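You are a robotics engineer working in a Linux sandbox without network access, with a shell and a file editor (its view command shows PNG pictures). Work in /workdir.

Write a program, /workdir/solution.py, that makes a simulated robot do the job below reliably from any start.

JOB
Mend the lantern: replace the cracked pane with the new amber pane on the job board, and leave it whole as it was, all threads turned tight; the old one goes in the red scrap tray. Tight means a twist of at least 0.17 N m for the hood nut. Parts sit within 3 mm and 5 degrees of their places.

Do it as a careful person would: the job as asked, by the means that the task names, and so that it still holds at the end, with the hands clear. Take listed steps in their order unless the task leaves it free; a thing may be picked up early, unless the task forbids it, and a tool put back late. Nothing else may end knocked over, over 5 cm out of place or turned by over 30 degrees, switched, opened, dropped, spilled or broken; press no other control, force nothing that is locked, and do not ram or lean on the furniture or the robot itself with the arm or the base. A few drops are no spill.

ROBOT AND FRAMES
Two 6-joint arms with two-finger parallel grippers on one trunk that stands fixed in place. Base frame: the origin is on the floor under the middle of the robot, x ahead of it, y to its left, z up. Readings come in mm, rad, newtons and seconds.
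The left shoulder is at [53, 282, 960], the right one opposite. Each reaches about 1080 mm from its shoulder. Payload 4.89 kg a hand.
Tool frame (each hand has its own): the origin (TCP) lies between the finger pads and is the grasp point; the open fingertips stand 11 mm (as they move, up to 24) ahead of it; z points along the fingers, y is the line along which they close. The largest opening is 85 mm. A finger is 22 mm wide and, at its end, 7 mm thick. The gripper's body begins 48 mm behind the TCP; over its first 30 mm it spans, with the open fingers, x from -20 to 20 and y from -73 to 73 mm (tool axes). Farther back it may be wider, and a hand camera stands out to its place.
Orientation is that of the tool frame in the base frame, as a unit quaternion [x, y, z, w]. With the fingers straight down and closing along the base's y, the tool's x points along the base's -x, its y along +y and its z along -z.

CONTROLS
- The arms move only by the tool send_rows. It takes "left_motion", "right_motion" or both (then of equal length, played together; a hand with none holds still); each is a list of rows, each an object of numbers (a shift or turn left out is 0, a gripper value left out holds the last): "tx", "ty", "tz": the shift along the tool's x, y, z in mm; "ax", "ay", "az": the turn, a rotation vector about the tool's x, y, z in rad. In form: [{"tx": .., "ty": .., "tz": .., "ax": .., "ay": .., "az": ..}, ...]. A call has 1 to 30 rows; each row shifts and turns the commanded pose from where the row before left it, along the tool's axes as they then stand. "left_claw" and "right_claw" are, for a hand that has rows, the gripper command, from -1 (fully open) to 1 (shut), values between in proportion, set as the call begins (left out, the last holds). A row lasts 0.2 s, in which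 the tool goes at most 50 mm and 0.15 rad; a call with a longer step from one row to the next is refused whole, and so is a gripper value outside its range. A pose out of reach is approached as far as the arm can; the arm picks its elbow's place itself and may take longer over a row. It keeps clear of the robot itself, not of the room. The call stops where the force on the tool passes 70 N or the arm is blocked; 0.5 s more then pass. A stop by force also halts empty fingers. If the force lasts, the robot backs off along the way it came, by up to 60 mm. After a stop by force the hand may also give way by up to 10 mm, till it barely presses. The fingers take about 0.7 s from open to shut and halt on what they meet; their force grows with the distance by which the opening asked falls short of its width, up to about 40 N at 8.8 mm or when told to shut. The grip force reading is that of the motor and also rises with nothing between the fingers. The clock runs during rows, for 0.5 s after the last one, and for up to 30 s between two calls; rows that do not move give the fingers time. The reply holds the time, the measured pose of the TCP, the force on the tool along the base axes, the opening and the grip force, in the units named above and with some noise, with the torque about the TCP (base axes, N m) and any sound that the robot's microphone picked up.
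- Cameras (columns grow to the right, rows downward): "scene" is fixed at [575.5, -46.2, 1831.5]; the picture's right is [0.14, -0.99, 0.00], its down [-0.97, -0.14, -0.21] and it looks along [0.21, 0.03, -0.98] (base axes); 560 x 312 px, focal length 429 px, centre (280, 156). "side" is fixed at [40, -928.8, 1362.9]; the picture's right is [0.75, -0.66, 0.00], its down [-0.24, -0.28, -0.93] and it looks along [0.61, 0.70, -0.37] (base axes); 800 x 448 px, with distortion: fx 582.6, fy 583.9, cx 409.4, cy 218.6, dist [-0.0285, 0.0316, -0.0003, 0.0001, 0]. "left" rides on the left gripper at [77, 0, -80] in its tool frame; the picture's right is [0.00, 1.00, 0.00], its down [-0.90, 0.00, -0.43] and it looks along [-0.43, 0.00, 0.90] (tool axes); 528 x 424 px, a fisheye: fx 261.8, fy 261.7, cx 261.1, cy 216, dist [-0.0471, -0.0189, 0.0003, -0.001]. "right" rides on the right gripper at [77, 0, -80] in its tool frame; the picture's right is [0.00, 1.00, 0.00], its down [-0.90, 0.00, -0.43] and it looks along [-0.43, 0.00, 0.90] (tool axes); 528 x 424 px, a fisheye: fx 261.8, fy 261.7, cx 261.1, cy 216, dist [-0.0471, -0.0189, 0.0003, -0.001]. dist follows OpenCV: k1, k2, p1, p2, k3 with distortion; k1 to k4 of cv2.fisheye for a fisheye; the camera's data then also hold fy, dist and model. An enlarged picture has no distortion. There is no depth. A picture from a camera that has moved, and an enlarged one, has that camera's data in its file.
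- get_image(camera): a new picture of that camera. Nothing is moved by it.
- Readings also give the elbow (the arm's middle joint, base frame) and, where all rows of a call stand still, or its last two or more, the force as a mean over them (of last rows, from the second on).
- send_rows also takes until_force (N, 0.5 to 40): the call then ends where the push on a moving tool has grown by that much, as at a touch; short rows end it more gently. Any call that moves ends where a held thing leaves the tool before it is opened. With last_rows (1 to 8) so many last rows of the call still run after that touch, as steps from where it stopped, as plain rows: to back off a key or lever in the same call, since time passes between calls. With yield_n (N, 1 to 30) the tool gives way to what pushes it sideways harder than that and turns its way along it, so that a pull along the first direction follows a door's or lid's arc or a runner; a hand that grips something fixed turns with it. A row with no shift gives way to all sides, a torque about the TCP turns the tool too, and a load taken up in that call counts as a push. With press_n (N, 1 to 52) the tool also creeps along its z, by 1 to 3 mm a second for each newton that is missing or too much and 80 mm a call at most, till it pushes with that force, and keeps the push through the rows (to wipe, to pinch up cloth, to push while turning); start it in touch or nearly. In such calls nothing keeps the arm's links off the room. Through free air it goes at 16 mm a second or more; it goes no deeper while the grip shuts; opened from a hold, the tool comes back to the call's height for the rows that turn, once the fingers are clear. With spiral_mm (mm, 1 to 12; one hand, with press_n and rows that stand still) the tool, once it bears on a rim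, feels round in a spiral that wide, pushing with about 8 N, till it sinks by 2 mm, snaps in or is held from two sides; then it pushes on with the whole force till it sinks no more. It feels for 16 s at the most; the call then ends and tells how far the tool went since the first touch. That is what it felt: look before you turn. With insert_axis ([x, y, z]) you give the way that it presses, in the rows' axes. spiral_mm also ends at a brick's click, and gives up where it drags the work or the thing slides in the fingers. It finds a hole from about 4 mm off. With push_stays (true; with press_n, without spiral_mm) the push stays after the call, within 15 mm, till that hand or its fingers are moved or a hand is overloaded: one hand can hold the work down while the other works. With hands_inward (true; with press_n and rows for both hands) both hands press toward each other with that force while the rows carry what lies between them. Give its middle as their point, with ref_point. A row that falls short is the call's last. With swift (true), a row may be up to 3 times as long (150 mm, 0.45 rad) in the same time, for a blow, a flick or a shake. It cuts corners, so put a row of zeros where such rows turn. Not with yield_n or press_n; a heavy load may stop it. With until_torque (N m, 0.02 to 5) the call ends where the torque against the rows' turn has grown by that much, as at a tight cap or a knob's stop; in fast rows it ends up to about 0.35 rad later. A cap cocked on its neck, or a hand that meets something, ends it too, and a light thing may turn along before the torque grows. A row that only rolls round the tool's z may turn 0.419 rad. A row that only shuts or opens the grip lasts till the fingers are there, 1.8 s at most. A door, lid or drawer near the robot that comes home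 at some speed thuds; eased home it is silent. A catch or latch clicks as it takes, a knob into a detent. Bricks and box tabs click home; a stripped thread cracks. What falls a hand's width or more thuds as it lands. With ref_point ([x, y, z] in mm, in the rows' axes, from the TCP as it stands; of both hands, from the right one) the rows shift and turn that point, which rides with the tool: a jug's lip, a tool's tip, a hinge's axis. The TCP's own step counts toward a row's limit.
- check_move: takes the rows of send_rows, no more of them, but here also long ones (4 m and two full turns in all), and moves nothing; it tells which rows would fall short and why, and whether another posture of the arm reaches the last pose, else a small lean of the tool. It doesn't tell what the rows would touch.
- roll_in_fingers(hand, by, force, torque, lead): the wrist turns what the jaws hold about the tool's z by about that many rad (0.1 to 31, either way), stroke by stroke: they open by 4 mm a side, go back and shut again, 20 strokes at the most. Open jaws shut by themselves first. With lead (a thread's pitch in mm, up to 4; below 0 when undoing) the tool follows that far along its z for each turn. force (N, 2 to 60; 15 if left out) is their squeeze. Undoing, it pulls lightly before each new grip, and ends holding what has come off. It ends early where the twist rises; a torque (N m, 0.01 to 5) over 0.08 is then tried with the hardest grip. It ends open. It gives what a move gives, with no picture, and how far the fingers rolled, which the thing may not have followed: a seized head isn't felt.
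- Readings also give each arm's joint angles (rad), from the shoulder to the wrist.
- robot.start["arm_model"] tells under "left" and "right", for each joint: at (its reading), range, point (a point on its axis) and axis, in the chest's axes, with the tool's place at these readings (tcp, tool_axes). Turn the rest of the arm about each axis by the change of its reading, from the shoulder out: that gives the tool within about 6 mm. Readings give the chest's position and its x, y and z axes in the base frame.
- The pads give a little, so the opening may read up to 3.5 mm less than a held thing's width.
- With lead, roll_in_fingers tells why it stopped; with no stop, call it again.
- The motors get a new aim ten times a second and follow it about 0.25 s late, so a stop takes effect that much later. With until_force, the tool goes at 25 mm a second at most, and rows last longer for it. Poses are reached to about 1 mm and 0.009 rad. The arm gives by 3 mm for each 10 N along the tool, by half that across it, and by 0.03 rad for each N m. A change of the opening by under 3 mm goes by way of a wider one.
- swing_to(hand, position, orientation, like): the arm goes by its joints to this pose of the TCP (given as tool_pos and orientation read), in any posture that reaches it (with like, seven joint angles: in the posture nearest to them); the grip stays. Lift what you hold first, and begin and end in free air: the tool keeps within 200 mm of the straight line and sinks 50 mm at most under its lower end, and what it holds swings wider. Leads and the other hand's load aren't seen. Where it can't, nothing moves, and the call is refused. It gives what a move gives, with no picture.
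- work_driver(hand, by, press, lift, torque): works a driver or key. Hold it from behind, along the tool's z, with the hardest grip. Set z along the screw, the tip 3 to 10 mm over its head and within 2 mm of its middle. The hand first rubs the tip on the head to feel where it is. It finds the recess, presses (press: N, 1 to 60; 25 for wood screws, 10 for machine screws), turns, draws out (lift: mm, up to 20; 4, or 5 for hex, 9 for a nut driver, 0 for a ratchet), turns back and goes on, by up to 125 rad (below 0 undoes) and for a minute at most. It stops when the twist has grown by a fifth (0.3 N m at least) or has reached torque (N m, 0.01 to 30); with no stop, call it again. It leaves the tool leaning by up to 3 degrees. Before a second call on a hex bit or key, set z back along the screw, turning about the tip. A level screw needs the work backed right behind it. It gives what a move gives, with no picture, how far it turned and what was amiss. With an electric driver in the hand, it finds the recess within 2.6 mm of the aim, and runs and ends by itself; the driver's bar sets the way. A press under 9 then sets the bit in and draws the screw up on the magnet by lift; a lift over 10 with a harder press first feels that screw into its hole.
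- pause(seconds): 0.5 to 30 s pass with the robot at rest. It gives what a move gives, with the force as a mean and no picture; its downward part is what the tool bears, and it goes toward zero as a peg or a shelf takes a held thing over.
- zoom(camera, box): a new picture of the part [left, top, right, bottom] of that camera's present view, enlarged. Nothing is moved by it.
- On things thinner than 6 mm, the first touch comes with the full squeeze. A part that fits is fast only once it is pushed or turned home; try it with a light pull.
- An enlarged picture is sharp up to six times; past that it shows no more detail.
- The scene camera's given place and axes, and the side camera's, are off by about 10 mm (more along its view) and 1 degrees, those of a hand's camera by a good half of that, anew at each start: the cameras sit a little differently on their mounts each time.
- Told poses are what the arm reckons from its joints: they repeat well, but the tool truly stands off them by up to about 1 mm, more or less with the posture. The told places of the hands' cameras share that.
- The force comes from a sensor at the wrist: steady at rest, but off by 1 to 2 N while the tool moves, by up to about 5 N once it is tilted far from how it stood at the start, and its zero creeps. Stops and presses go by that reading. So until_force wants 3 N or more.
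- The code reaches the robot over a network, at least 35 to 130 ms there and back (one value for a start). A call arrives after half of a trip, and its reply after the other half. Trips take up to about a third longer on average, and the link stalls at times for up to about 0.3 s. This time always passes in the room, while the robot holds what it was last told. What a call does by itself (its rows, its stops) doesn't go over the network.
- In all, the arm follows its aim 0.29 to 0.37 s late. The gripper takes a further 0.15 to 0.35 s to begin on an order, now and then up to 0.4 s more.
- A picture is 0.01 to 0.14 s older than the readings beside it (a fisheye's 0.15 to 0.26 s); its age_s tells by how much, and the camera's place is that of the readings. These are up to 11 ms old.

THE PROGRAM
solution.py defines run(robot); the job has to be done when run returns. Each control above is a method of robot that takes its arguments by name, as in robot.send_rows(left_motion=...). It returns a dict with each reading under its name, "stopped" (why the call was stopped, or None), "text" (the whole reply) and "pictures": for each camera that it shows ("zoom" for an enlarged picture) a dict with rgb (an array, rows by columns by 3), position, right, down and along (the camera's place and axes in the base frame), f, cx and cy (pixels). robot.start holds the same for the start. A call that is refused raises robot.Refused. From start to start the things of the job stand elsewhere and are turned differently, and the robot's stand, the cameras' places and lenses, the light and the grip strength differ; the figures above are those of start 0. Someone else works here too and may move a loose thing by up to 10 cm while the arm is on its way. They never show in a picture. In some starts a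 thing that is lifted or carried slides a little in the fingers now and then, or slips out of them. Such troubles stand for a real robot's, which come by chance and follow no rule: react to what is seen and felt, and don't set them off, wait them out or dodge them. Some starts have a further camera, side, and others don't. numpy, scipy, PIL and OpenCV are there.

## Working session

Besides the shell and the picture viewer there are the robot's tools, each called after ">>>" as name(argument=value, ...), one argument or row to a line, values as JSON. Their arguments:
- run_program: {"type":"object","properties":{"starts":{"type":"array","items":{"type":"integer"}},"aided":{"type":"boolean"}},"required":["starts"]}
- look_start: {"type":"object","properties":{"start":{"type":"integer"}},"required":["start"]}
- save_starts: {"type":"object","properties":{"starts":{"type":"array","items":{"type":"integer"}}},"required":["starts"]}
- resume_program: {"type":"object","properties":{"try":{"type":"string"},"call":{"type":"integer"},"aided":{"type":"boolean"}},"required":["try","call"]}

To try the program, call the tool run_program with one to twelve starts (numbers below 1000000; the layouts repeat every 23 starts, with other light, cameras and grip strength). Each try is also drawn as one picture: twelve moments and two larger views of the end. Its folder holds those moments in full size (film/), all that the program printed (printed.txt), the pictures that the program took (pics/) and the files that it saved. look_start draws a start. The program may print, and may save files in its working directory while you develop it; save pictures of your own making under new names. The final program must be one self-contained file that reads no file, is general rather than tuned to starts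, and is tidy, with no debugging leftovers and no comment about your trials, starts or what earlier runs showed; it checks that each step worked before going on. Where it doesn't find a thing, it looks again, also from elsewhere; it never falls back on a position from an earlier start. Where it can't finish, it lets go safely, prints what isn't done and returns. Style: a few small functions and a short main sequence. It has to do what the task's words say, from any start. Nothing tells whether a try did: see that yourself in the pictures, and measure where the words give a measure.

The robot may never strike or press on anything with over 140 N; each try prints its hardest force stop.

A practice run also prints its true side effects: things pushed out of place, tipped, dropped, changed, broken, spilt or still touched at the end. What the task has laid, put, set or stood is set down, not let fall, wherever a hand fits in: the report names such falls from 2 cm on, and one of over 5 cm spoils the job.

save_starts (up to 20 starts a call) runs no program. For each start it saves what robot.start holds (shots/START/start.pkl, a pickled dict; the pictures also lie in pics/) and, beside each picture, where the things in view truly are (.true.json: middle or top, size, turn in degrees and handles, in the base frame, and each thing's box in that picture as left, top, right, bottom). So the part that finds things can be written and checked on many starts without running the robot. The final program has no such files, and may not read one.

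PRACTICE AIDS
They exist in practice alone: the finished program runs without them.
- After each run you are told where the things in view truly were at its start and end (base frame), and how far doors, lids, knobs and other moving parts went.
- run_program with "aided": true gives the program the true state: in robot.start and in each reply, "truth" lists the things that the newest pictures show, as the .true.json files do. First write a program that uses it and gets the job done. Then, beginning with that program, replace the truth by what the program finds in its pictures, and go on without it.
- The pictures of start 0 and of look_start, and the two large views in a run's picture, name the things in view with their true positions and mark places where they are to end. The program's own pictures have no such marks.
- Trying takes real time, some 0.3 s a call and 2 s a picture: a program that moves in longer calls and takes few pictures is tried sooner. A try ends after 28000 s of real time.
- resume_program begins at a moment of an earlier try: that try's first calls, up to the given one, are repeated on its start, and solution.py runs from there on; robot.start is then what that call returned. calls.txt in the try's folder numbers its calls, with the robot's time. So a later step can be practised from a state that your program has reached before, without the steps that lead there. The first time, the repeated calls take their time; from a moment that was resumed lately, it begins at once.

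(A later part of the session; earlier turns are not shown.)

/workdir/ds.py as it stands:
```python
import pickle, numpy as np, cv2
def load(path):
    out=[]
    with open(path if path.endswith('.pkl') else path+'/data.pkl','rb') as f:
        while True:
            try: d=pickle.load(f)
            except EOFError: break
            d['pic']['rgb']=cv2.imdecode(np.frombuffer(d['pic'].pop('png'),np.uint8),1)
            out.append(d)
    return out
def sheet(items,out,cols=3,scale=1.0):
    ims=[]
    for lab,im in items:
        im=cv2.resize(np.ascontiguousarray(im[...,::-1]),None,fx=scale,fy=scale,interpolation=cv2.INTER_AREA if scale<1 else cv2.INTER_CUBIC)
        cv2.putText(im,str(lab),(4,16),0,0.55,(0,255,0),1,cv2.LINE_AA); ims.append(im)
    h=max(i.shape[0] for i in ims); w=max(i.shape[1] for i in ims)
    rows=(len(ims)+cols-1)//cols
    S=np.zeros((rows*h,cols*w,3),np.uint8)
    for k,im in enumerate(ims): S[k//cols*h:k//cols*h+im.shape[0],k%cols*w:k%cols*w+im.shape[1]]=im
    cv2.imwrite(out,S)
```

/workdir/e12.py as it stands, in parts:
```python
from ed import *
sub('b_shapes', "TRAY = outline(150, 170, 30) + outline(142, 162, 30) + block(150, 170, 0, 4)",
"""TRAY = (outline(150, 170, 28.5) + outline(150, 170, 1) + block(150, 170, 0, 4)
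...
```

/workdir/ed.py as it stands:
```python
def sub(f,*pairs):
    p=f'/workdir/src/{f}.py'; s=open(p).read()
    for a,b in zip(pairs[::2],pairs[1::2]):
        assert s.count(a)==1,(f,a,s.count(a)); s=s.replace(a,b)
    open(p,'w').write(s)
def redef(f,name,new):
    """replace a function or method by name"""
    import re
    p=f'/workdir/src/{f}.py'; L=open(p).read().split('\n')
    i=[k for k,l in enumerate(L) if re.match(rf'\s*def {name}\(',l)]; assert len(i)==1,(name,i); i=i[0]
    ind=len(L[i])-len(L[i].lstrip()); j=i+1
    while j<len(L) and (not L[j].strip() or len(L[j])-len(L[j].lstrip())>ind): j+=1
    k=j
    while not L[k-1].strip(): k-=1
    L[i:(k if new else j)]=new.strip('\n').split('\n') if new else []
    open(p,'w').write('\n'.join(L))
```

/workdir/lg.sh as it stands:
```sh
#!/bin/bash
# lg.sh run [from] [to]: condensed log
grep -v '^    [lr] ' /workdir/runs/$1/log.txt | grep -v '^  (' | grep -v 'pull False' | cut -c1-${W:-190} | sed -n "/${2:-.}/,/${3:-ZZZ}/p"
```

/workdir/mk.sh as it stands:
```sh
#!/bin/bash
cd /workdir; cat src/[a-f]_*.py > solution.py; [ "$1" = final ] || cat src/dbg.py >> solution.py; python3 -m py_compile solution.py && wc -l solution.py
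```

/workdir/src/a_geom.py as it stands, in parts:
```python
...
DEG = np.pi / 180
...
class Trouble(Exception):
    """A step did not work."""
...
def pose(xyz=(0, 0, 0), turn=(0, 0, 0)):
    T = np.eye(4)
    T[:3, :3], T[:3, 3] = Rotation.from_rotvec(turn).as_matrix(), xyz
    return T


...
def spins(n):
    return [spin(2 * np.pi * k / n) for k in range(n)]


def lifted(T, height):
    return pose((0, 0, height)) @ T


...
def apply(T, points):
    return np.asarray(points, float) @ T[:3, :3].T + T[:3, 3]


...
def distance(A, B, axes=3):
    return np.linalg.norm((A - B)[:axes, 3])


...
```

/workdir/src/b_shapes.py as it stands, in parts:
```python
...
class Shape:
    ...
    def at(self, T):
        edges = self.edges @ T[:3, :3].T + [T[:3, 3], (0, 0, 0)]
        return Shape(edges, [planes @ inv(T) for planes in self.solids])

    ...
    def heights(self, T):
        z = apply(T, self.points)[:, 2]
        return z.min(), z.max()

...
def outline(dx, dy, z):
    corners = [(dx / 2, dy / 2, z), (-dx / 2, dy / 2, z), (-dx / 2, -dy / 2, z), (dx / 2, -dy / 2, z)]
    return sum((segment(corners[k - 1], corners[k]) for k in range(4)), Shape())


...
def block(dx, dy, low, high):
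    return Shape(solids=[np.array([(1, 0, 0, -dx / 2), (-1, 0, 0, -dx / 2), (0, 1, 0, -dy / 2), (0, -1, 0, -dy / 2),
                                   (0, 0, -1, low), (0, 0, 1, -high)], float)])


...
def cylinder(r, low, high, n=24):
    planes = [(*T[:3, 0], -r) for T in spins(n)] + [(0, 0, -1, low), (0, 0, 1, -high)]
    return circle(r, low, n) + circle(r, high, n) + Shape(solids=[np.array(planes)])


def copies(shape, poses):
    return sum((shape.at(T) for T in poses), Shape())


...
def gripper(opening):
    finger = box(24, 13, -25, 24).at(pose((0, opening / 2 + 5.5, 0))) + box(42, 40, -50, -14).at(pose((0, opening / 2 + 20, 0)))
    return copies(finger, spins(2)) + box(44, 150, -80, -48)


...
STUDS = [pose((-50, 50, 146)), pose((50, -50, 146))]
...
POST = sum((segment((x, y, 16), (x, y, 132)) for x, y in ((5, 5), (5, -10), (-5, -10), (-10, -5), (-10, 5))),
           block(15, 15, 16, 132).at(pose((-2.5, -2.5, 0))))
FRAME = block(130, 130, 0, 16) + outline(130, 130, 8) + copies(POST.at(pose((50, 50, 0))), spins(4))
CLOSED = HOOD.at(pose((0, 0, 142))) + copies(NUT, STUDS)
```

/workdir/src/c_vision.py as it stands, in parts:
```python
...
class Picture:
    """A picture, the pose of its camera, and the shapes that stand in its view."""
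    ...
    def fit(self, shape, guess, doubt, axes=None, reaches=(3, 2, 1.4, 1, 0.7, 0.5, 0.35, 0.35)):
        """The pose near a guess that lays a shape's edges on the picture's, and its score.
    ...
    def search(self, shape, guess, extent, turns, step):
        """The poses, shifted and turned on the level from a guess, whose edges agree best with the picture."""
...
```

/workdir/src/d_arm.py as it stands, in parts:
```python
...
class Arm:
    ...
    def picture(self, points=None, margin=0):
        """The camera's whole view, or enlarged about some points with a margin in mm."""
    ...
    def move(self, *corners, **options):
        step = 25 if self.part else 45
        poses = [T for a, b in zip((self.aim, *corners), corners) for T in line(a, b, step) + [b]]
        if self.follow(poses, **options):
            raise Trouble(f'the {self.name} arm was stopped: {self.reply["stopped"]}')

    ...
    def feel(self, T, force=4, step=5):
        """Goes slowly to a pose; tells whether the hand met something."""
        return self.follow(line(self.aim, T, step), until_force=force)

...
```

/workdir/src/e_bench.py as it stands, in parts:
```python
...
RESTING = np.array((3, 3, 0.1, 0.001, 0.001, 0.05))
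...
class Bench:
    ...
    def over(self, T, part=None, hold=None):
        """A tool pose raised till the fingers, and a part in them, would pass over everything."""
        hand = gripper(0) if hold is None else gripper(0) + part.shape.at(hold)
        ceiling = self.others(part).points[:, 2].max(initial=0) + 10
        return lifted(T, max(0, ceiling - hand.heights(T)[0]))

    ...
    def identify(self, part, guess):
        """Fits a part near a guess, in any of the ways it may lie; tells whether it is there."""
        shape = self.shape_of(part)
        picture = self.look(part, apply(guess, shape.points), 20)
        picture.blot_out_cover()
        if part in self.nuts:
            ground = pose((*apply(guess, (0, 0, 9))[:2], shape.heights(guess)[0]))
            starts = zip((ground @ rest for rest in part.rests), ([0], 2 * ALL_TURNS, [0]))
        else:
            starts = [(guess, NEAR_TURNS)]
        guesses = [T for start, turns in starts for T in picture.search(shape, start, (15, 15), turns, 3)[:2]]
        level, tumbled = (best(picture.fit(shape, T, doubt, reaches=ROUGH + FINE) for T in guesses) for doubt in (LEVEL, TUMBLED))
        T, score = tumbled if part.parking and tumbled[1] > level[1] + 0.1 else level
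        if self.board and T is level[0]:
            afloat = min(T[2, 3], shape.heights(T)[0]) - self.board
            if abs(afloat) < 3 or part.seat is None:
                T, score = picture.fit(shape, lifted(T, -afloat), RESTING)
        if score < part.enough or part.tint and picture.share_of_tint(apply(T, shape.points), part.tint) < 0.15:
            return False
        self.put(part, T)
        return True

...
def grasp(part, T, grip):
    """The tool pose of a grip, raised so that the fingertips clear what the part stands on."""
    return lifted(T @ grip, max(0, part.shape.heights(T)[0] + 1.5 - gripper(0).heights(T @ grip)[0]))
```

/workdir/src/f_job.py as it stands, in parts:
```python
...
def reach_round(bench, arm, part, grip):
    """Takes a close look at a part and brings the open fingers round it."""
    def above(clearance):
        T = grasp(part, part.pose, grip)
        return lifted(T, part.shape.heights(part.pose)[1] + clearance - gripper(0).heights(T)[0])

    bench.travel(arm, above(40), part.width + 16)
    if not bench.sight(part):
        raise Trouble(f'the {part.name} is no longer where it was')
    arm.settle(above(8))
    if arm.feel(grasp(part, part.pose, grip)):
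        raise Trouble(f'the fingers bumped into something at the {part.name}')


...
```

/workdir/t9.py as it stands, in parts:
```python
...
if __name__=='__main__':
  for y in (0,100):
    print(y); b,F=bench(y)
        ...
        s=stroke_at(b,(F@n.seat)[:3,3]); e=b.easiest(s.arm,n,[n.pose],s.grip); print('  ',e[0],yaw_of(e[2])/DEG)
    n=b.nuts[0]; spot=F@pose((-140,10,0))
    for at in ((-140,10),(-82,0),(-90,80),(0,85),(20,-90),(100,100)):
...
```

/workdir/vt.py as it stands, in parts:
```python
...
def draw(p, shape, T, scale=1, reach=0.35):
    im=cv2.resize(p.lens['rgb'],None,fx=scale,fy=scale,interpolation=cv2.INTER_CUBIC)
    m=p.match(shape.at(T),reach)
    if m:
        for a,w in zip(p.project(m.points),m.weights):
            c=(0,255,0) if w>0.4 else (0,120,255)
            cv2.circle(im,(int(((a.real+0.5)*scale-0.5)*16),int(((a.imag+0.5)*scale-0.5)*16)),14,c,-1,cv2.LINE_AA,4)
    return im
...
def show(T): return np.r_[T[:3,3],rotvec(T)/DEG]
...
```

```bash
cd /workdir; ./lg.sh 019_start1 'park far' 'TROUBLE' | head -32;  sed -n '/park keeper/,$p' runs/019_start1/log.txt | cut -c1-150 | head -36; sed -n '/park keeper/,$p' runs/019_start17/log.txt | cut -c1-170 | head -32
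```

```text
== park far nut
  identify lantern True #18 0.73 0.73 0.72 0.33 [825.   -0.5 755.   -0.1   0.1  -0.2] -> [825.1  -0.1 755.   -0.1  -0.1   0.5] 
  sight far nut True #19 0.78 [875.3 -49.5 901.1  -0.1  -0.1   0.5] err [0.3 0.5 0.2] tyaw -90.0 tilt 0
  spot far nut 20 [-115. -130.    0.]
  stroke right 24 65
  sight far nut True #21 0.79 [874.9 -50.2 901.1  -0.    0.   24.4] err [-0.1 -0.2  0.1] tyaw -90.0 tilt 0
  pull True
  identify far nut True #22 0.94 0.88 0.87 0.47 [ 710.1 -130.1  755.     0.     0.    13.2] -> [ 710.8 -129.8  755.     0.     0.     0. ] err [-0.2  0.2  0. ] tyaw -49.0 tilt 0
== park near nut
  identify lantern True #23 0.75 0.75 0.73 0.36 [825.1  -0.1 755.   -0.1  -0.1   0.5] -> [825.4  -0.7 755.1  -0.1  -0.1  -0.1] 
  sight near nut True #24 0.85 [775.   49.5 900.9  -0.1  -0.1  -0.1] err [ 0.   0.5 -0.1] tyaw -90.0 tilt 0
  spot near nut 25 [-130.   30.    0.]
  stroke left -18 150
  sight near nut True #26 0.82 [774.9  49.2 900.9   0.    0.  -17.8] err [-0.1  0.2 -0.1] tyaw -90.0 tilt 0
  pull True
  identify near nut True #27 0.96 0.87 0.54 0.51 [695.4  29.3 755.1   0.    0.  -21.2] -> [696.1  29.7 751.1  -0.    0.    0. ] err [ 1.1 -0.3 -3.9] tyaw 174.0 tilt 0
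== park hood
  identify lantern True #28 0.77 0.77 0.74 0.40 [825.4  -0.7 755.1  -0.1  -0.1  -0.1] -> [825.8  -1.2 755.2  -0.1  -0.2   0.6] 
  sight hood True #29 0.76 [825.2  -0.2 897.2  -0.1  -0.2   0.6] err [ 0.2 -0.2  0.1] tyaw -90.0 tilt 0
  spot hood 30 [-118.  315.    0.]
  plan hood ('left', (1, 10), (0, 10), array([707.8, 313.8, 755.2,   0. ,   0. , 180. ]))
  sight hood True #31 0.84 [ 824.3   -1.1  897.2    0.3   -0.1 -179.5] err [-0.7 -1.1  0.1] tyaw -90.0 tilt 0
  identify hood True #32 0.87 0.87 0.85 0.53 [707.8 313.8 755.2   0.    0.  180. ] -> [ 708.1  313.4  755.1   -0.    -0.1 -180. ] err [-0.9  0.4  0.1] tyaw -90.0 tilt 0
== park keeper
  identify lantern True #33 0.78 0.78 0.78 0.41 [825.8  -1.2 755.2  -0.1  -0.2   0.6] -> [824.8  -0.6 755.1  -0.   -0.    0.6] 
  sight keeper True #34 0.81 [824.6  -0.7 887.1  -0.   -0.    0.6] err [-0.4  0.3  0.1] tyaw -90.0 tilt 0
  spot keeper 35 [-118.  150.    0.]
  plan keeper ('left', (1, 0), (0, 0), array([706.8, 149.4, 755.1,   0. ,   0. , 180. ]))
  sight keeper True #36 0.78 [ 825.1   -0.9  887.2    0.1   -0.  -179.4] err [0.1 0.1 0.2] tyaw -90.0 tilt 0
TROUBLE the left hand met something on its way down
== park keeper
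    l t=362.1 n=12 [796.8, -1.3, 1002.2] F [-0.3, 0.2, 0.9] Tz 0.0 op 85.2 {'t_claw': -1.0} 
  (hunt #32 0.87 0.87 0.85 0.53
  identify lantern True #33 0.78 0.78 0.78 0.41 [825.8  -1.2 755.2  -0.1  -0.2   0.6] -> [824.8  -0.6 755.1  -0.   -0.    0.6] 
  sight keeper True #34 0.81 [824.6  -0.7 887.1  -0.   -0.    0.6] err [-0.4  0.3  0.1] tyaw -90.0 tilt 0
    l t=365.1 n=8 [737.6, 149.5, 1003.1] F [0.8, 0.3, 0.7] Tz 0.01 op 85.2 {'t_claw': -1.0} 
  spot keeper 35 [-118.  150.    0.]
  plan keeper ('left', (1, 0), (0, 0), array([706.8, 149.4, 755.1,   0. ,   0. , 180. ]))
    l t=369.1 n=8 [824.6, 49.4, 960.6] F [0.3, 0.0, 1.3] Tz 0.0 op 36.0 {'t_claw': 0.15} 
  sight keeper True #36 0.78 [ 825.1   -0.9  887.2    0.1   -0.  -179.4] err [0.1 0.1 0.2] tyaw -90.0 tilt 0
    l t=370.5 n=3 [825.4, 49.4, 929.1] F [0.0, 0.6, 0.8] Tz 0.01 op 36.0  
    l t=371.7 n=3 [825.3, 49.4, 929.1] F [0.0, 0.2, 1.0] Tz 0.01 op 36.0  
    l t=373.2 n=4 [824.6, 48.9, 912.6] F [0.1, 0.0, 1.3] Tz 0.02 op 36.0 {'_force': 4.0} 
    l t=374.7 n=1 [824.7, 48.9, 912.5] F [0.1, 1.3, 4.5] Tz -0.05 op 20.0 {'t_claw': 1.0} 
    l t=376.6 n=6 [824.5, 49.2, 937.7] F [0.6, 0.6, -0.6] Tz -0.01 op 20.0 {'_force': 8.0} 
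    l t=379.6 n=12 [706.2, 197.8, 922.4] F [1.9, -3.3, 0.5] Tz 0.04 op 20.0  
    l t=381.7 n=13 [706.5, 197.3, 901.1] F [2.7, -3.6, 1.5] Tz 0.05 op 20.5 {'_force': 8.0} ['stopped in row 3 (left hand): the force on the tool chan
TROUBLE the left hand met something on its way down
    l t=384.7 n=12 [823.8, 50.8, 923.6] F [-2.9, 4.3, 0.7] Tz -0.28 op 20.0  
    l t=386.3 n=15 [824.1, 50.9, 918.3] F [-0.4, 3.0, -0.4] Tz -0.06 op 20.0 {'_force': 3.0} ['stopped in row 5 (left hand): the force on the tool cha
    l t=387.8 n=2 [824.1, 50.2, 918.6] F [0.6, -0.5, 1.2] Tz 0.01 op 36.5 {'t_claw': 0.15} 
    l t=389.2 n=2 [824.1, 50.2, 918.6] F [0.6, -0.1, 0.9] Tz 0.01 op 48.5 {'t_claw': -0.14} 
    l t=390.4 n=2 [824.3, 50.0, 931.2] F [0.6, -0.1, 0.4] Tz -0.01 op 48.5 {'_force': 15.0} 
    l t=393.1 n=7 [795.0, -1.2, 1002.9] F [0.2, -0.1, 1.0] Tz 0.0 op 85.2 {'t_claw': -1.0} 
  (hunt #36 0.78
  (tint 0.65
  identify keeper True #37 0.71 0.69 [ 825.1   -0.9  887.2    0.1   -0.  -179.4] -> [823.5   1.9 887.2  -0.   -0.1 179.9] err [-0.5 -0.1  0.2] tyaw -9
    l t=395.6 n=8 [736.9, 149.1, 1003.1] F [0.2, 0.1, 0.3] Tz -0.01 op 85.2 {'t_claw': -1.0} 
  spot keeper 38 [-118.  150.    0.]
  plan keeper ('left', (0, 0), (0, 0), array([706.8, 149.4, 755.1,   0. ,   0. , 180. ]))
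    l t=399.3 n=8 [823.6, 51.3, 960.6] F [0.8, 0.2, 1.2] Tz 0.0 op 36.5 {'t_claw': 0.15} 
  sight keeper True #39 0.73 [824.    1.8 887.2  -0.   -0.1 179.9] err [-0.  -0.2  0.2] tyaw -90.0 tilt 1
    l t=400.7 n=3 [824.6, 51.0, 929.3] F [0.6, 0.3, 1.4] Tz 0.01 op 36.5  
    l t=402.0 n=3 [823.4, 52.1, 929.4] F [0.6, -0.1, 0.9] Tz 0.0 op 36.5  
    l t=403.4 n=4 [823.6, 52.1, 912.9] F [0.1, 0.0, 1.7] Tz 0.01 op 36.5 {'_force': 4.0} 
    l t=404.9 n=1 [823.6, 52.2, 913.0] F [-0.2, -0.1, 1.8] Tz -0.03 op 20.0 {'t_claw': 1.0} 
== park keeper
    l t=348.8 n=12 [795.3, 99.2, 1004.2] F [-0.4, -0.1, 0.3] Tz -0.01 op 85.1 {'t_claw': -1.0} 
  (hunt #31 0.86 0.86 0.85 0.47
  identify lantern True #32 0.77 0.77 0.77 0.36 [825.8  99.2 755.4  -0.2  -0.3   0. ] -> [825.7  99.  755.3  -0.1  -0.3   0.1] 
  sight keeper True #33 0.82 [825.   99.4 887.4  -0.1  -0.3   0.1] err [-0.1  0.4  0.4] tyaw -90.0 tilt 0
    l t=351.8 n=8 [737.1, 249.2, 1003.9] F [0.4, 0.0, 0.0] Tz -0.02 op 85.1 {'t_claw': -1.0} 
  spot keeper 34 [-118.  150.    0.]
  plan keeper ('left', (0, 0), (0, 0), array([707.7, 249. , 755.3,   0. ,   0. , 180. ]))
    l t=355.6 n=8 [824.1, 149.6, 962.3] F [0.6, -0.1, -0.1] Tz -0.02 op 36.3 {'t_claw': 0.15} 
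  sight keeper True #35 0.70 [ 825.2   99.   887.6    0.4   -0.3 -179.7] err [ 0.2 -0.   0.6] tyaw -90.0 tilt 0
    l t=356.9 n=3 [824.2, 149.4, 931.0] F [0.5, 0.0, 0.5] Tz -0.03 op 36.3  
    l t=358.2 n=3 [825.4, 149.0, 930.2] F [-0.3, -0.1, 0.3] Tz -0.03 op 36.3  
    l t=359.6 n=4 [825.3, 149.2, 912.4] F [-0.2, -0.1, -0.3] Tz -0.01 op 36.3 {'_force': 4.0} 
    l t=360.9 n=1 [825.2, 149.1, 912.7] F [0.1, 0.8, 0.3] Tz 0.0 op 20.1 {'t_claw': 1.0} 
    l t=362.7 n=6 [825.1, 149.1, 937.5] F [0.2, -0.2, -1.9] Tz -0.02 op 20.1 {'_force': 8.0} 
    l t=365.4 n=12 [721.4, 282.1, 923.3] F [-0.4, 0.2, 0.2] Tz -0.02 op 0.0  ['stopped in row 11 (left hand): the held thing left the tool; the commanded pose is now the 
TROUBLE the keeper slipped out of the fingers
    l t=366.8 n=2 [722.1, 281.4, 923.5] F [0.0, -0.7, 0.2] Tz -0.02 op 11.9 {'t_claw': 0.72} 
    l t=367.8 n=1 [722.1, 281.5, 932.7] F [0.1, -0.4, 0.1] Tz -0.04 op 11.9 {'_force': 15.0} 
    l t=371.3 n=9 [795.1, 98.7, 1003.2] F [-0.2, -1.4, -0.1] Tz -0.03 op 85.1 {'t_claw': -1.0} 
  (hunt #35 0.70
  identify keeper False #36 0.19 0.17 0.14 0.13 [ 825.2   99.   887.6    0.4   -0.3 -179.7] -> [ 825.2   99.   887.6    0.4   -0.3 -179.7] 
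    l t=374.0 n=9 [691.0, 282.1, 1003.4] F [0.0, -0.5, 0.1] Tz -0.02 op 85.1 {'t_claw': -1.0} 
  (hunt #37 0.33 0.31 0.30 0.21
  identify keeper False #38 0.21 0.17 0.17 0.08 [799.1  77.5 755.3   0.    0.  -66. ] -> [ 825.2   99.   887.6    0.4   -0.3 -179.7] 
  (hunt #38 0.21 0.17 0.17 0.08
  identify keeper False #39 0.29 0.18 0.04 0.03 [814.1  42.5 755.3   0.    0.  -66. ] -> [ 825.2   99.   887.6    0.4   -0.3 -179.7] 
  (hunt #39 0.29 0.18 0.04 0.03
  identify keeper False #40 0.29 0.26 0.18 0.17 [819.1  27.5 755.3   0.    0.   24. ] -> [ 825.2   99.   887.6    0.4   -0.3 -179.7] 
  (hunt #40 0.29 0.26 0.18 0.17
  identify keeper False #41 0.24 0.20 0.17 0.16 [739.1 182.5 895.3   0.    0.   24. ] -> [ 825.2   99.   887.6    0.4   -0.3 -179.7] 
  hunt keeper False #41 0.24 0.20 0.17 0.16
```

View /workdir/runs/019_start17/film.png

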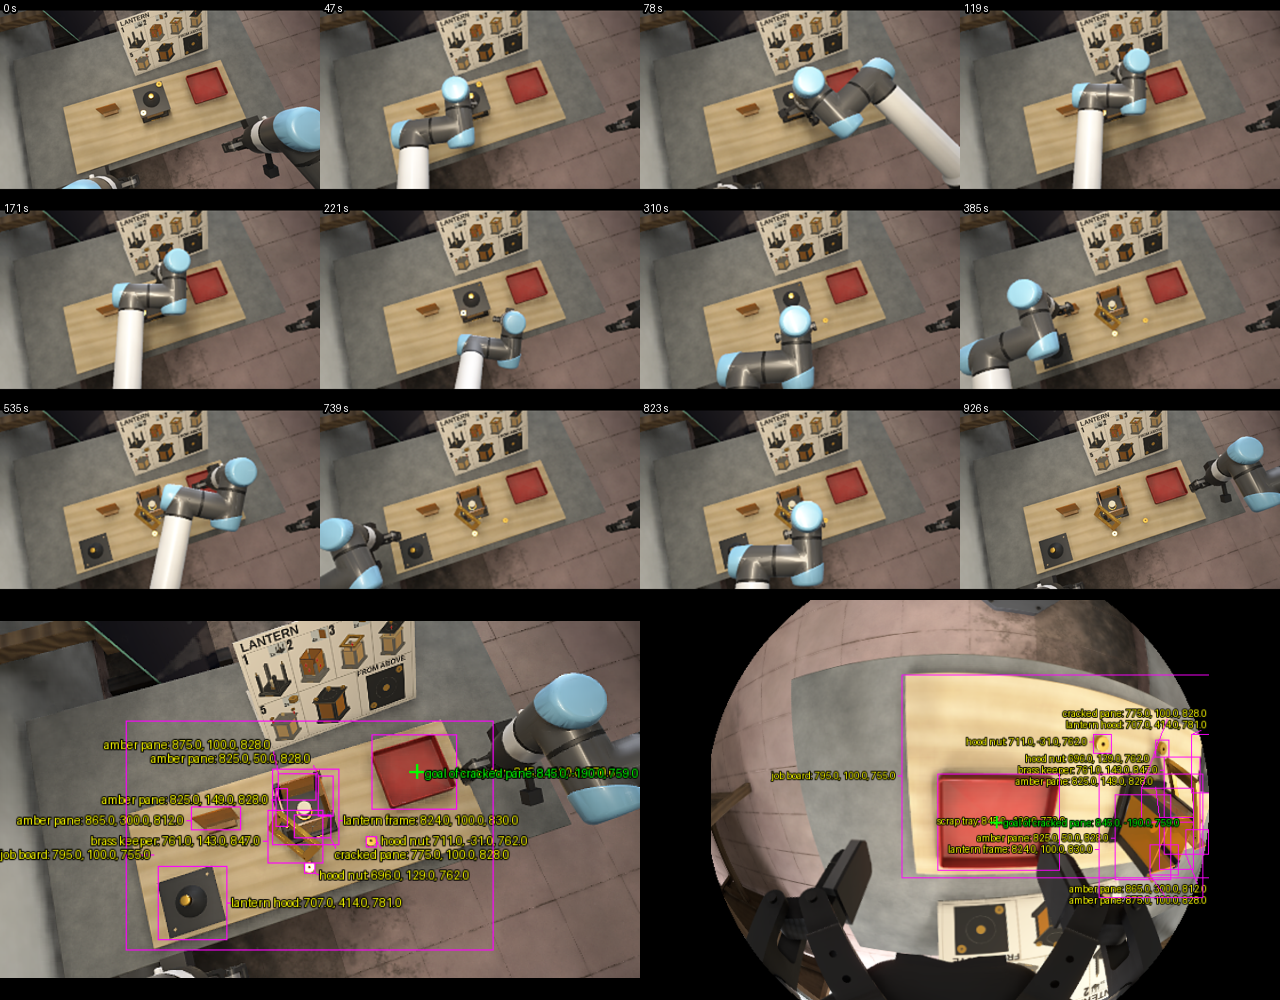

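```bash
cd /workdir; cat > e13.py <<'E'
from ed import *
sub('b_shapes', "FRAME = block(130, 130, 0, 16) + outline(130, 130, 8) + copies(POST.at(pose((50, 50, 0))), spins(4))",
"""FRAME = (block(130, 130, 0, 16) + outline(130, 130, 8) + copies(POST.at(pose((50, 50, 0))), spins(4))
         + copies(cylinder(3, -14, 5, 8), STUDS))""")
sub('e_bench', ".max(initial=0) + 10", ".max(initial=0) + 15",
"""        if self.board and T is level[0]:
            afloat = min(T[2, 3], shape.heights(T)[0]) - self.board
            if abs(afloat) < 3 or part.seat is None:
                T, score = picture.fit(shape, lifted(T, -afloat), RESTING)
""", """        if self.board and T is level[0]:
            afloat = min(T[2, 3], shape.heights(T)[0]) - self.board
            if afloat < 7 or part.seat is None:
                T, score = picture.fit(shape, lifted(T, -afloat), RESTING)
""")
sub('f_job', """    if arm.feel(grasp(part, part.pose, grip)):
        raise Trouble(f'the fingers bumped into something at the {part.name}')
""", """    T = grasp(part, part.pose, grip)
    if arm.feel(T):
        if distance(arm.tool, T) > 5:
            raise Trouble(f'the fingers bumped into something at the {part.name}')
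        arm.move(lifted(arm.aim, 2))
""")
E
python3 e13.py; ./mk.sh; sed -i 's/^    n=b.nuts\[0\]; spot/    continue\n    n=b.nuts[0]; spot/; s/for y in (0,100)/for y in (-50,0,50,100)/' t9.py; python3 t9.py
```

```text
1138 solution.py
-50
   right 21.133526135459697 150.0
   right 21.22936452897456 65.0
    hood ('left', (0, 10), (0, 10), array([ 0.,  0., 43.])) 0.9s
    keeper ('left', (0, 0), (0, 0), array([ -0., -50.,   8.])) 0.8s
    cracked pane ('right', (90, 0), (0, 30), array([ 0.,  0., 90.])) 0.5s
[ 845.   -415.    760.    -23.51   23.51   87.75]
    new pane ('left', (-90, 5), (-90, 5), array([-0.,  0., 90.])) 0.4s
    keeper ('left', (0, 0), (0, 0), array([ 0., 50.,  8.])) 0.8s
    hood ('left', (0, 10), (0, 10), array([ 0.,  0., 43.])) 0.8s
   0.04529615417868477 15.000000000000002
   0.13350732890461142 15.000000000000002
0
   left -17.78168743937109 150.0
   right 24.403398649221522 65.0
    hood ('left', (0, 10), (0, 10), array([ 0.,  0., 43.])) 0.9s
    keeper ('left', (0, 0), (0, 0), array([ -0., -50.,   8.])) 0.8s
    cracked pane ('right', (90, 0), (0, 30), array([ 0.,  0., 90.])) 0.6s
[ 845.   -365.    760.    -23.51   23.51   87.75]
    new pane ('left', (-90, 0), (-90, 0), array([ 0.,  0., 90.])) 0.3s
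    keeper ('left', (0, 0), (0, 0), array([ 0., 50.,  8.])) 0.8s
    hood ('left', (0, 10), (0, 10), array([ 0.,  0., 43.])) 0.7s
   0.027310759862813117 -15.000000000000046
   0.21830550434937668 15.000000000000002
50
   left -14.26328299507124 150.0
   right 27.45618177226508 59.99999999999999
    hood ('left', (0, 10), (0, 10), array([ 0.,  0., 43.])) 0.8s
    keeper ('left', (0, 0), (0, 0), array([ -0., -50.,   8.])) 0.7s
    cracked pane ('right', (90, 5), (0, 30), array([-0.,  0., 90.])) 0.6s
[ 845.   -315.    760.    -23.51   23.51   87.75]
    new pane ('left', (-90, 0), (-90, 0), array([ 0.,  0., 90.])) 0.4s
    keeper ('left', (0, 0), (0, 0), array([ 0., 50.,  8.])) 0.8s
    hood ('left', (0, 10), (0, 10), array([ 0.,  0., 43.])) 0.6s
   -0.06341319808422313 -15.000000000000046
   0.42095367288581564 29.999999999999996
100
   left -10.59129728682959 150.0
   left -24.403398649221522 65.0
    hood ('left', (0, 10), (0, 10), array([ 0.,  0., 43.])) 0.6s
    keeper ('left', (0, 0), (0, 0), array([ -0., -50.,   8.])) 0.7s
    cracked pane ('right', (90, 10), (0, 31), array([ 0.,  0., 90.])) 0.5s
[ 845.   -115.    760.     23.51   23.51  -87.75]
    new pane ('left', (-90, 0), (-90, 0), array([ 0.,  0., 90.])) 0.3s
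    keeper ('left', (0, 0), (0, 0), array([ 0., 50.,  8.])) 0.7s
    hood ('left', (0, 10), (0, 10), array([ 0.,  0., 43.])) 0.5s
   -0.15512740385544949 -15.000000000000046
   0.24083433001034044 -30.00000000000003
```

>>> run_program(
  starts=[1,3,7,17],
  aided=true,
)

```text
start 1: the program ran to its end; ended at 80 s after 30 calls; force stops 0; side effects: none; picture: runs/020_start1/film.png
truly, at the start (base frame, mm): amber pane middle [865.0, 200.0, 812.0], turned -90.0 degrees; amber pane middle [825.0, -50.0, 828.0], turned 0.0 degrees; amber pane middle [825.0, 50.0, 828.0], turned 0.0 degrees; brass keeper middle [825.0, 0.0, 892.0], turned -90.0 degrees; lantern hood middle [825.0, 0.0, 923.0], turned -90.0 degrees; hood nut middle [775.0, 50.0, 908.0], turned -90.0 degrees; hood nut middle [875.0, -50.0, 908.0], turned -90.0 degrees; cracked pane middle [775.0, 0.0, 828.0], turned -90.0 degrees; red scrap tray top [845.0, -290.0, 759.0], turned -90.0 degrees
truly, at the end (base frame, mm): amber pane middle [865.0, 200.0, 812.0], turned -90.0 degrees; amber pane middle [825.0, -50.0, 828.0], turned 0.0 degrees; brass keeper middle [825.0, 0.0, 892.0], turned -90.0 degrees; lantern hood middle [825.0, 0.0, 923.0], turned -90.0 degrees; hood nut middle [775.0, 50.0, 908.0], turned -90.0 degrees; hood nut middle [875.0, -50.0, 908.0], turned -90.0 degrees; cracked pane middle [775.0, 0.0, 828.0], turned -90.0 degrees; red scrap tray top [845.0, -290.0, 759.0], turned -90.0 degrees; lantern frame middle [824.0, 0.0, 830.0], turned -90.0 degrees; job board middle [795.0, 0.0, 755.0], turned -90.0 degrees; scrap tray middle [845.0, -290.0, 770.0], turned -90.0 degrees
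the right camera does not make out the lantern; not done: park far nut, park near nut, park hood, park keeper, scrap cracked pane, fit_in new pane, fit_in keeper, fit_in hood, screw_on near nut, screw_on far nut
t 80.2 pics 12 cpu 32

start 3: the program ran to its end; ended at 847 s after 405 calls; force stops 0; side effects: none; picture: runs/020_start3/film.png
truly, at the start (base frame, mm): amber pane middle [865.0, 250.0, 812.0], turned -90.0 degrees; amber pane middle [825.0, 0.0, 828.0], turned 0.0 degrees; amber pane middle [825.0, 100.0, 828.0], turned 0.0 degrees; brass keeper middle [825.0, 50.0, 892.0], turned -90.0 degrees; lantern hood middle [825.0, 50.0, 923.0], turned -90.0 degrees; hood nut middle [775.0, 100.0, 908.0], turned -90.0 degrees; hood nut middle [875.0, 0.0, 908.0], turned -90.0 degrees; cracked pane middle [775.0, 50.0, 828.0], turned -90.0 degrees; red scrap tray top [845.0, -240.0, 759.0], turned -90.0 degrees
truly, at the end (base frame, mm): amber pane middle [776.0, 48.0, 828.0], turned -90.0 degrees; amber pane middle [826.0, -2.0, 828.0], turned 0.0 degrees; amber pane middle [876.0, 49.0, 828.0], turned -90.0 degrees; amber pane middle [825.0, 98.0, 828.0], turned 0.0 degrees; brass keeper middle [826.0, 49.0, 892.0], turned -90.0 degrees; lantern hood middle [826.0, 49.0, 923.0], turned -90.0 degrees; hood nut middle [775.0, 98.0, 908.0], turned -61.0 degrees; hood nut middle [876.0, -1.0, 908.0], turned -119.0 degrees; cracked pane middle [846.0, -264.0, 761.0], turned 180.0 degrees; red scrap tray top [845.0, -240.0, 759.0], turned -90.0 degrees
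the keeper slipped out of the fingers
twist 0.3
twist 0.28
The lantern is mended.
t 846.5 pics 82 cpu 68

start 7: the program ran to its end; ended at 816 s after 383 calls; force stops 0; side effects: none; picture: runs/020_start7/film.png
truly, at the start (base frame, mm): amber pane middle [865.0, 150.0, 812.0], turned -90.0 degrees; amber pane middle [825.0, -100.0, 828.0], turned 0.0 degrees; amber pane middle [825.0, 0.0, 828.0], turned 0.0 degrees; brass keeper middle [825.0, -50.0, 892.0], turned -90.0 degrees; lantern hood middle [825.0, -50.0, 923.0], turned -90.0 degrees; hood nut middle [775.0, 0.0, 908.0], turned -90.0 degrees; hood nut middle [875.0, -100.0, 908.0], turned -90.0 degrees; cracked pane middle [775.0, -50.0, 828.0], turned -90.0 degrees; red scrap tray top [845.0, -340.0, 759.0], turned -90.0 degrees
truly, at the end (base frame, mm): amber pane middle [776.0, -53.0, 828.0], turned -91.0 degrees; amber pane middle [825.0, -103.0, 828.0], turned -1.0 degrees; amber pane middle [876.0, -53.0, 828.0], turned -91.0 degrees; amber pane middle [827.0, -3.0, 828.0], turned -1.0 degrees; brass keeper middle [827.0, -52.0, 892.0], turned -91.0 degrees; lantern hood middle [826.0, -53.0, 923.0], turned -91.0 degrees; hood nut middle [777.0, -2.0, 908.0], turned -59.0 degrees; hood nut middle [875.0, -104.0, 908.0], turned 1.0 degrees; cracked pane middle [846.0, -365.0, 761.0], turned 180.0 degrees; red scrap tray top [845.0, -341.0, 759.0], turned -90.0 degrees; scrap tray middle [845.0, -341.0, 770.0], turned -90.0 degrees
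twist 0.28
twist 0.29
The lantern is mended.
t 816.5 pics 79 cpu 68

start 17: the program ran to its end; ended at 797 s after 384 calls; force stops 0; side effects: none; picture: runs/020_start17/film.png
truly, at the start (base frame, mm): amber pane middle [865.0, 300.0, 812.0], turned -90.0 degrees; amber pane middle [825.0, 50.0, 828.0], turned 0.0 degrees; amber pane middle [825.0, 150.0, 828.0], turned 0.0 degrees; brass keeper middle [825.0, 100.0, 892.0], turned -90.0 degrees; lantern hood middle [825.0, 100.0, 923.0], turned -90.0 degrees; hood nut middle [775.0, 150.0, 908.0], turned -90.0 degrees; hood nut middle [875.0, 50.0, 908.0], turned -90.0 degrees; cracked pane middle [775.0, 100.0, 828.0], turned -90.0 degrees; red scrap tray top [845.0, -190.0, 759.0], turned -90.0 degrees
truly, at the end (base frame, mm): amber pane middle [774.0, 101.0, 828.0], turned -91.0 degrees; amber pane middle [823.0, 50.0, 828.0], turned -1.0 degrees; amber pane middle [874.0, 99.0, 828.0], turned -91.0 degrees; amber pane middle [825.0, 150.0, 828.0], turned -1.0 degrees; brass keeper middle [825.0, 100.0, 892.0], turned -91.0 degrees; lantern hood middle [825.0, 100.0, 923.0], turned -91.0 degrees; hood nut middle [775.0, 151.0, 908.0], turned -57.0 degrees; hood nut middle [873.0, 49.0, 908.0], turned 7.0 degrees; cracked pane middle [848.0, -165.0, 761.0], turned 180.0 degrees; red scrap tray top [845.0, -189.0, 759.0], turned -90.0 degrees
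twist 0.28
twist 0.28
The lantern is mended.
t 796.8 pics 79 cpu 67
```

```bash
cd /workdir; cut -c1-170 runs/020_start1/log.txt | tail -12; cat > u5.py <<'E'
from vt import *
D=load('runs/020_start1')
ims=[]
for d in D[-2:]:
    p=Picture(d['pic'],d['tool']@d['camera'],gripper(round(d['opening'])).at(d['tool']))
    rough=d['poses']['lantern']
    G=p.search(CLOSED,rough,(36,36),np.arange(-12,13,4)*DEG,3)
    for g in G:
        T,sc=p.fit(CLOSED,g,np.array((10,10,20,.02,.02,.1)),pose(apply(g,(0,0,146))),(4,4,3,3,2,2,1.4,1,.7,.5)); print(d['n'],show(g),show(T),sc)
    im=draw(p,CLOSED,G[0]); ims.append((d['n'],im))
sheet(ims,'v/a.png',2)
E
python3 u5.py
```

```text
  identify new pane False #8 0.25 0.22 0.19 0.16 [789.   21.5 755.1   0.    0.  -54. ] -> None 
  (hunt #8 0.25 0.22 0.19 0.16
  (tint 0.47
  identify new pane True #9 0.33 0.32 0.29 0.28 [754.   -8.5 755.1   0.    0.    0. ] -> [756.1  -9.9 755.1  -0.    0.   -0.1] err [-68.9  40.1 -15.4] tyaw 0.0 tilt 0
  hunt new pane True #9 0.33 0.32 0.29 0.28
    l t=68.7 n=13 [540.5, 339.9, 1077.6] F [-0.5, 0.0, 0.6] Tz 0.02 op 85.2  
    r t=71.9 n=12 [720.5, -59.9, 1108.0] F [0.1, 0.1, -0.1] Tz 0.0 op 85.2 {'t_claw': -1.0} 
    r t=74.3 n=7 [740.5, -28.9, 1023.5] F [0.0, 0.1, -0.6] Tz 0.01 op 85.2 {'t_claw': -1.0} 
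    r t=78.0 n=14 [740.3, -29.5, 1023.4] F [0.6, -0.1, -0.5] Tz 0.01 op 85.2 {'t_claw': -1.0} 
TROUBLE the right camera does not make out the lantern
    r t=79.3 n=2 [740.3, -29.6, 1023.5] F [0.2, -0.3, 0.0] Tz 0.0 op 85.2 {'t_claw': -1.0} 
    r t=80.2 n=1 [740.3, -29.6, 1023.5] F [0.6, -0.3, -0.4] Tz 0.0 op 85.2 {'_force': 15.0} 
11 [816.24  -6.01 755.1   -0.07   0.06   0.34] [827.31  -7.99 744.91  -0.98  -0.34  -0.48] 0.7949310322524337
11 [831.24   2.99 755.1   -0.07   0.05  12.34] [831.25  -0.1  751.45  -0.76  -0.07   9.81] 0.1877372262323737
11 [819.24 -30.01 755.1   -0.07   0.06   4.34] [820.36 -29.33 753.53  -0.12   0.05   4.93] 0.1472800193462054
11 [789.24  -9.01 755.1   -0.07   0.06   4.34] [793.04  -6.27 749.51   0.08  -0.64   1.99] 0.18527189057400154
12 [825.24  -9.01 755.1   -0.06   0.06  -3.66] [825.63  -8.72 753.04  -0.33   0.31  -2.21] 0.3379066331746412
12 [804.24  -9.01 755.1   -0.07   0.06   8.34] [806.39  -7.29 749.89  -0.     0.51   7.86] 0.18059639900386876
12 [795.24  -6.01 755.1   -0.07   0.06   4.34] [796.92  -6.57 752.98   0.12   0.32   4.49] 0.1668536791965787
12 [792.24 -24.01 755.1   -0.07   0.06   0.34] [793.11 -23.95 756.45   0.1   -0.36  -0.3 ] 0.13597175631182545
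```

View /workdir/v/a.png

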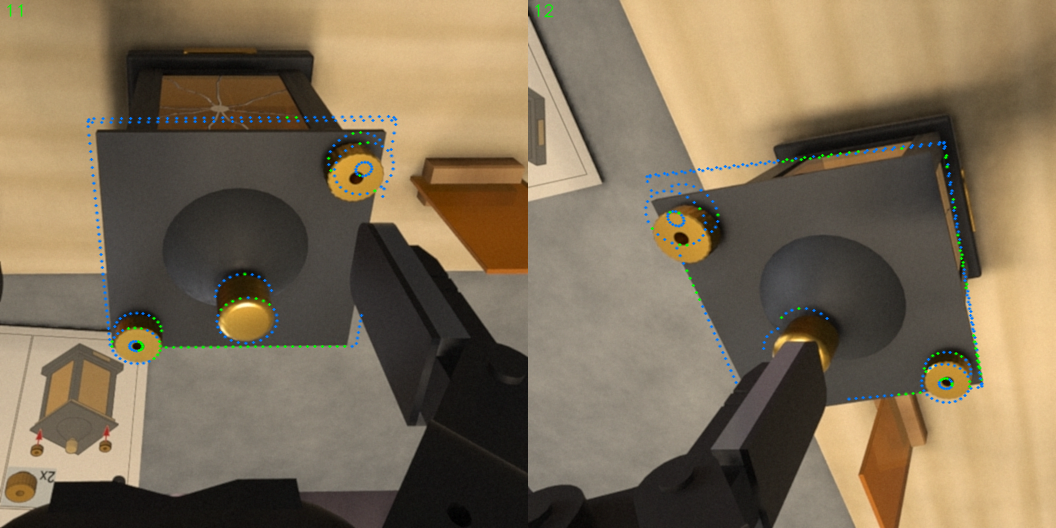

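```bash
cd /workdir; W=175 ./lg.sh 020_start3 'park keeper'
```

```text
== park keeper
  identify lantern True #32 0.77 0.77 0.73 [825.2  48.7 755.4   0.   -0.2   0. ] -> [825.3  48.6 755.5   0.   -0.2  -0. ] 
  sight keeper True #33 0.81 [824.8  48.1 887.6   0.   -0.2  -0. ] err [-1.2 -0.9  0.6] tyaw -90.0 tilt 0
  spot keeper 34 [-118.  150.    0.]
  plan keeper ('left', (0, 0), (0, 0), array([707.3, 198.6, 755.5,   0. ,   0. , 180. ]))
  sight keeper True #35 0.74 [ 824.9   48.   887.7    0.3    0.  -180. ] err [-1.1 -1.   0.7] tyaw -90.0 tilt 0
TROUBLE the keeper slipped out of the fingers
  identify keeper True #36 0.70 0.68 0.34 0.32 [ 824.9   48.   887.7    0.3    0.  -180. ] -> [ 824.6   47.6  888.     0.1    0.  -179.8] err [-1.4 -1.4  1. ] tyaw -90.0 tilt 
  spot keeper 37 [-118.  150.    0.]
  plan keeper ('left', (0, 0), (0, 0), array([707.3, 198.6, 755.5,   0. ,   0. , 180. ]))
  sight keeper True #38 0.82 [ 824.9   47.8  888.     0.1    0.  -179.9] err [-1.1 -1.2  1. ] tyaw -90.0 tilt 0
  identify keeper True #39 0.76 0.74 0.73 0.48 [707.3 198.6 755.5   0.    0.  180. ] -> [ 707.4  197.9  755.4    0.1   -0.  -179.7] err [-0.6 -1.1  0.4] tyaw -90.0 tilt 0
== scrap cracked pane
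  identify lantern True #40 0.77 0.76 0.75 0.39 [825.3  48.6 755.5   0.   -0.2  -0. ] -> [825.4  48.3 755.4  -0.1  -0.2  -0. ] 
  sight cracked pane True #41 0.74 [775.4  48.4 771.2  -0.1  -0.2   0.1] err [-0.9 -0.6  0.7] tyaw -90.0 tilt 0
  identify scrap tray True #42 0.69 0.67 0.63 0.61 [ 845.  -241.4  755.2    0.2   -0.     0.1] -> [ 845.8 -240.   755.3    0.2   -0.1   -0.2] err [ 0.8  0.  11. ] tyaw -90.0 t
  plan cracked pane ('right', (90, 0), (0, 30), array([ 845.5, -315. ,  760.1,  -23.4,   23.4,   87.5]))
  sight cracked pane True #43 0.44 [ 776.1   48.4  771.2    0.3   -0.1 -179.7] err [-0.1 -0.6  0.7] tyaw -90.0 tilt 0
  identify cracked pane True #44 0.95 0.95 0.65 0.43 [ 845.5 -315.   761.1  -69.    69.2   69.1] -> [ 846.6 -321.3  757.4  -68.9   69.3   69. ] err [ 1.1  0.2 -3.4] tyaw 180.0
== fit_in new pane
  identify new pane True #45 0.74 0.73 0.69 [865.8 249.4 755.3  -0.    0.   -4.1] -> [864.5 248.9 755.3  -0.    0.   -0.2] err [-0.5 -1.1  0.8] tyaw -90.0 tilt 0
  plan new pane ('left', (-90, 0), (-90, 0), array([775.4,  48.4, 771.2,  -0.1,  -0.2,  -0. ]))
  identify lantern True #46 0.76 0.76 0.75 [825.4  48.3 755.4  -0.1  -0.2  -0. ] -> [825.3  48.  755.4  -0.1  -0.2  -0. ] 
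  stud #47 0.76 0.76 0.42 [774.97  98.64 901.14] [0.1 0.4 0. ]
  stud #48 0.41 0.33 0.33 [874.89  -1.79 901.58] [0. 0. 0.]
  sight new pane True #49 0.88 [864.3 249.3 755.3  -0.    0.1  -0. ] err [-0.6 -0.7  0.8] tyaw -90.0 tilt 0
  held new pane #50 0.90 0.84 0.83 [ 0.2 -0.1 -1.1  0.4  0.   0.1] err [-0.5 -0.   2.8] tyaw -90.0 tilt 0
  identify lantern True #51 0.78 0.77 0.77 0.41 [824.9  48.4 755.3   0.    0.   -0.1] -> [825.3  48.3 755.3  -0.   -0.1   0. ] 
  sight new pane True #52 0.74 [775.3  48.3 771.2  -0.   -0.1   0. ] err [-0.8 -0.7  0.7] tyaw -90.0 tilt 0
== fit_in keeper
  identify keeper True #53 0.76 0.75 0.74 0.31 [ 707.4  197.9  755.4    0.1   -0.  -179.7] -> [ 707.1  198.5  755.4    0.2   -0.  -179.6] err [-0.9 -0.5  0.4] tyaw -90.0 tilt 
  plan keeper ('left', (0, 0), (0, 0), array([825. ,  48.4, 887.3,  -0. ,  -0.1,   0. ]))
  identify lantern True #54 0.76 0.76 0.75 0.40 [825.3  48.3 755.3  -0.   -0.1   0. ] -> [825.3  48.4 755.4  -0.1  -0.2   0.1] 
  stud #55 0.74 0.74 0.34 [774.8   98.92 901.18] [0.  0.5 0. ]
  stud #56 0.72 0.72 0.39 [875.36  -1.62 901.58] [ 0.4 -0.2  0. ]
  sight keeper True #57 0.57 [708.1 197.4 755.6  -0.   -0.1   0.5] err [ 0.1 -1.6  0.6] tyaw -90.0 tilt 0
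  held keeper #58 0.75 0.49 0.44 [ 0.1 -0.6 -0.7 -0.1  0.4 -0.3] err [-0.6 -0.7  1.4] tyaw -90.0 tilt 0
  identify lantern True #59 0.75 0.74 0.66 0.36 [825.1  48.7 755.3   0.    0.    0. ] -> [825.5  48.1 755.5  -0.3   0.2  -0.1] 
  sight keeper True #60 0.73 [826.   48.9 887.7  -0.3   0.1   0. ] err [ 0.  -1.1  0.7] tyaw -90.0 tilt 0
== fit_in hood
  identify hood True #61 0.86 0.86 0.81 0.57 [709.1 363.1 755.4  -0.   -0.   -0. ] -> [709.8 363.2 755.5  -0.1  -0.   -0.1] err [-0.2 -1.8  0.4] tyaw -90.0 tilt 0
  plan hood ('left', (0, 10), (0, 10), array([825.8,  48.8, 897.5,  -0.3,   0.2,  -0.1]))
  identify lantern True #62 0.76 0.76 0.67 0.41 [825.5  48.1 755.5  -0.3   0.2  -0.1] -> [824.9  48.8 755.5  -0.3   0.2  -0. ] 
  stud #63 0.70 0.68 0.32 [774.96  98.79 901.49] [-0.6 -0.7  0. ]
  stud #64 0.65 0.34 0.23 [874.99  -1.84 901.55] [-0.5 -1.3  0. ]
  sight hood True #65 0.76 [709.2 363.7 755.6  -0.1  -0.1  -0.1] err [-0.8 -1.3  0.5] tyaw -90.0 tilt 0
  held hood #66 0.72 0.72 0.56 [-0.1 -0.3 -0.4  0.1  0.  -0.1] err [-1.1 -0.2  0.6] tyaw -90.0 tilt 0
  identify lantern True #67 0.71 0.71 0.65 0.35 [825.   48.5 755.3   0.    0.   -0.2] -> [825.2  48.4 755.5  -0.   -0.    0.1] 
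  sight hood True #68 0.79 [825.3  48.4 897.5  -0.   -0.    0.1] err [-0.7 -0.6  0.5] tyaw -90.0 tilt 0
== screw_on near nut
  identify near nut True #69 0.93 0.89 0.89 0.56 [696.1  79.  755.3   0.    0.    0. ] -> [696.   79.  755.3   0.    0.    0. ] err [-1.  -1.   0.3] tyaw 178.0 tilt 0
  identify lantern True #70 0.75 0.75 0.69 0.36 [825.2  48.4 755.5  -0.   -0.    0.1] -> [825.4  48.5 755.4  -0.   -0.   -0. ] 
  stroke left -14 150
  sight near nut True #71 0.87 [696.8  79.2 755.3   0.    0.  -15. ] err [-0.2 -0.8  0.3] tyaw 178.0 tilt 0
  held near nut #72 0.82 0.81 0.52 [-0.5  0.5  1.5  0.  -0.1 -0. ] err [-1.7 -0.5  0.4] tyaw -31.0 tilt 1
  stud #73 0.53 0.51 0.25 [774.11  98.64 901.33] [-1.2  0.   0. ]
  twist 0.2997192827712412
  identify lantern True #74 0.74 0.73 0.67 0.28 [825.4  48.5 755.4  -0.   -0.   -0. ] -> [825.2  48.9 755.5  -0.   -0.1   0. ] 
  sight near nut True #75 0.87 [774.6  98.9 901.3  -0.   -0.1   0. ] err [-0.4 -0.1  0.3] tyaw -61.0 tilt 0
== screw_on far nut
  identify far nut True #76 0.94 0.88 0.86 0.58 [710.4 -81.5 755.3  -0.    0.    0. ] -> [709.5 -82.1 755.3   0.    0.   -0. ] err [-1.5 -1.1  0.3] tyaw -154.0 tilt 0
  identify lantern True #77 0.74 0.74 0.71 0.37 [825.2  48.9 755.5  -0.   -0.1   0. ] -> [825.3  49.  755.5  -0.   -0.2   0.1] 
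  stroke right 27 60
  sight far nut True #78 0.83 [710.8 -81.5 755.3   0.    0.   30. ] err [-0.2 -0.5  0.3] tyaw -154.0 tilt 0
  held far nut #79 0.89 0.88 0.23 [-1.  -0.5  0.7  0.   0.2 -0. ] err [0.4 0.7 0.4] tyaw -97.0 tilt 1
  stud #80 0.54 0.54 0.52 [875.77  -0.16 901.63] [0.7 0.6 0. ]
  twist 0.276359985096852
  identify lantern True #81 0.70 0.69 0.69 0.32 [825.3  49.  755.5  -0.   -0.2   0.1] -> [826.2  49.  755.3   0.1  -0.2   0. ] 
  sight far nut True #82 0.72 [875.4  -1.5 901.4   0.1  -0.2   0. ] err [-0.6 -0.5  0.4] tyaw -119.0 tilt 0
```

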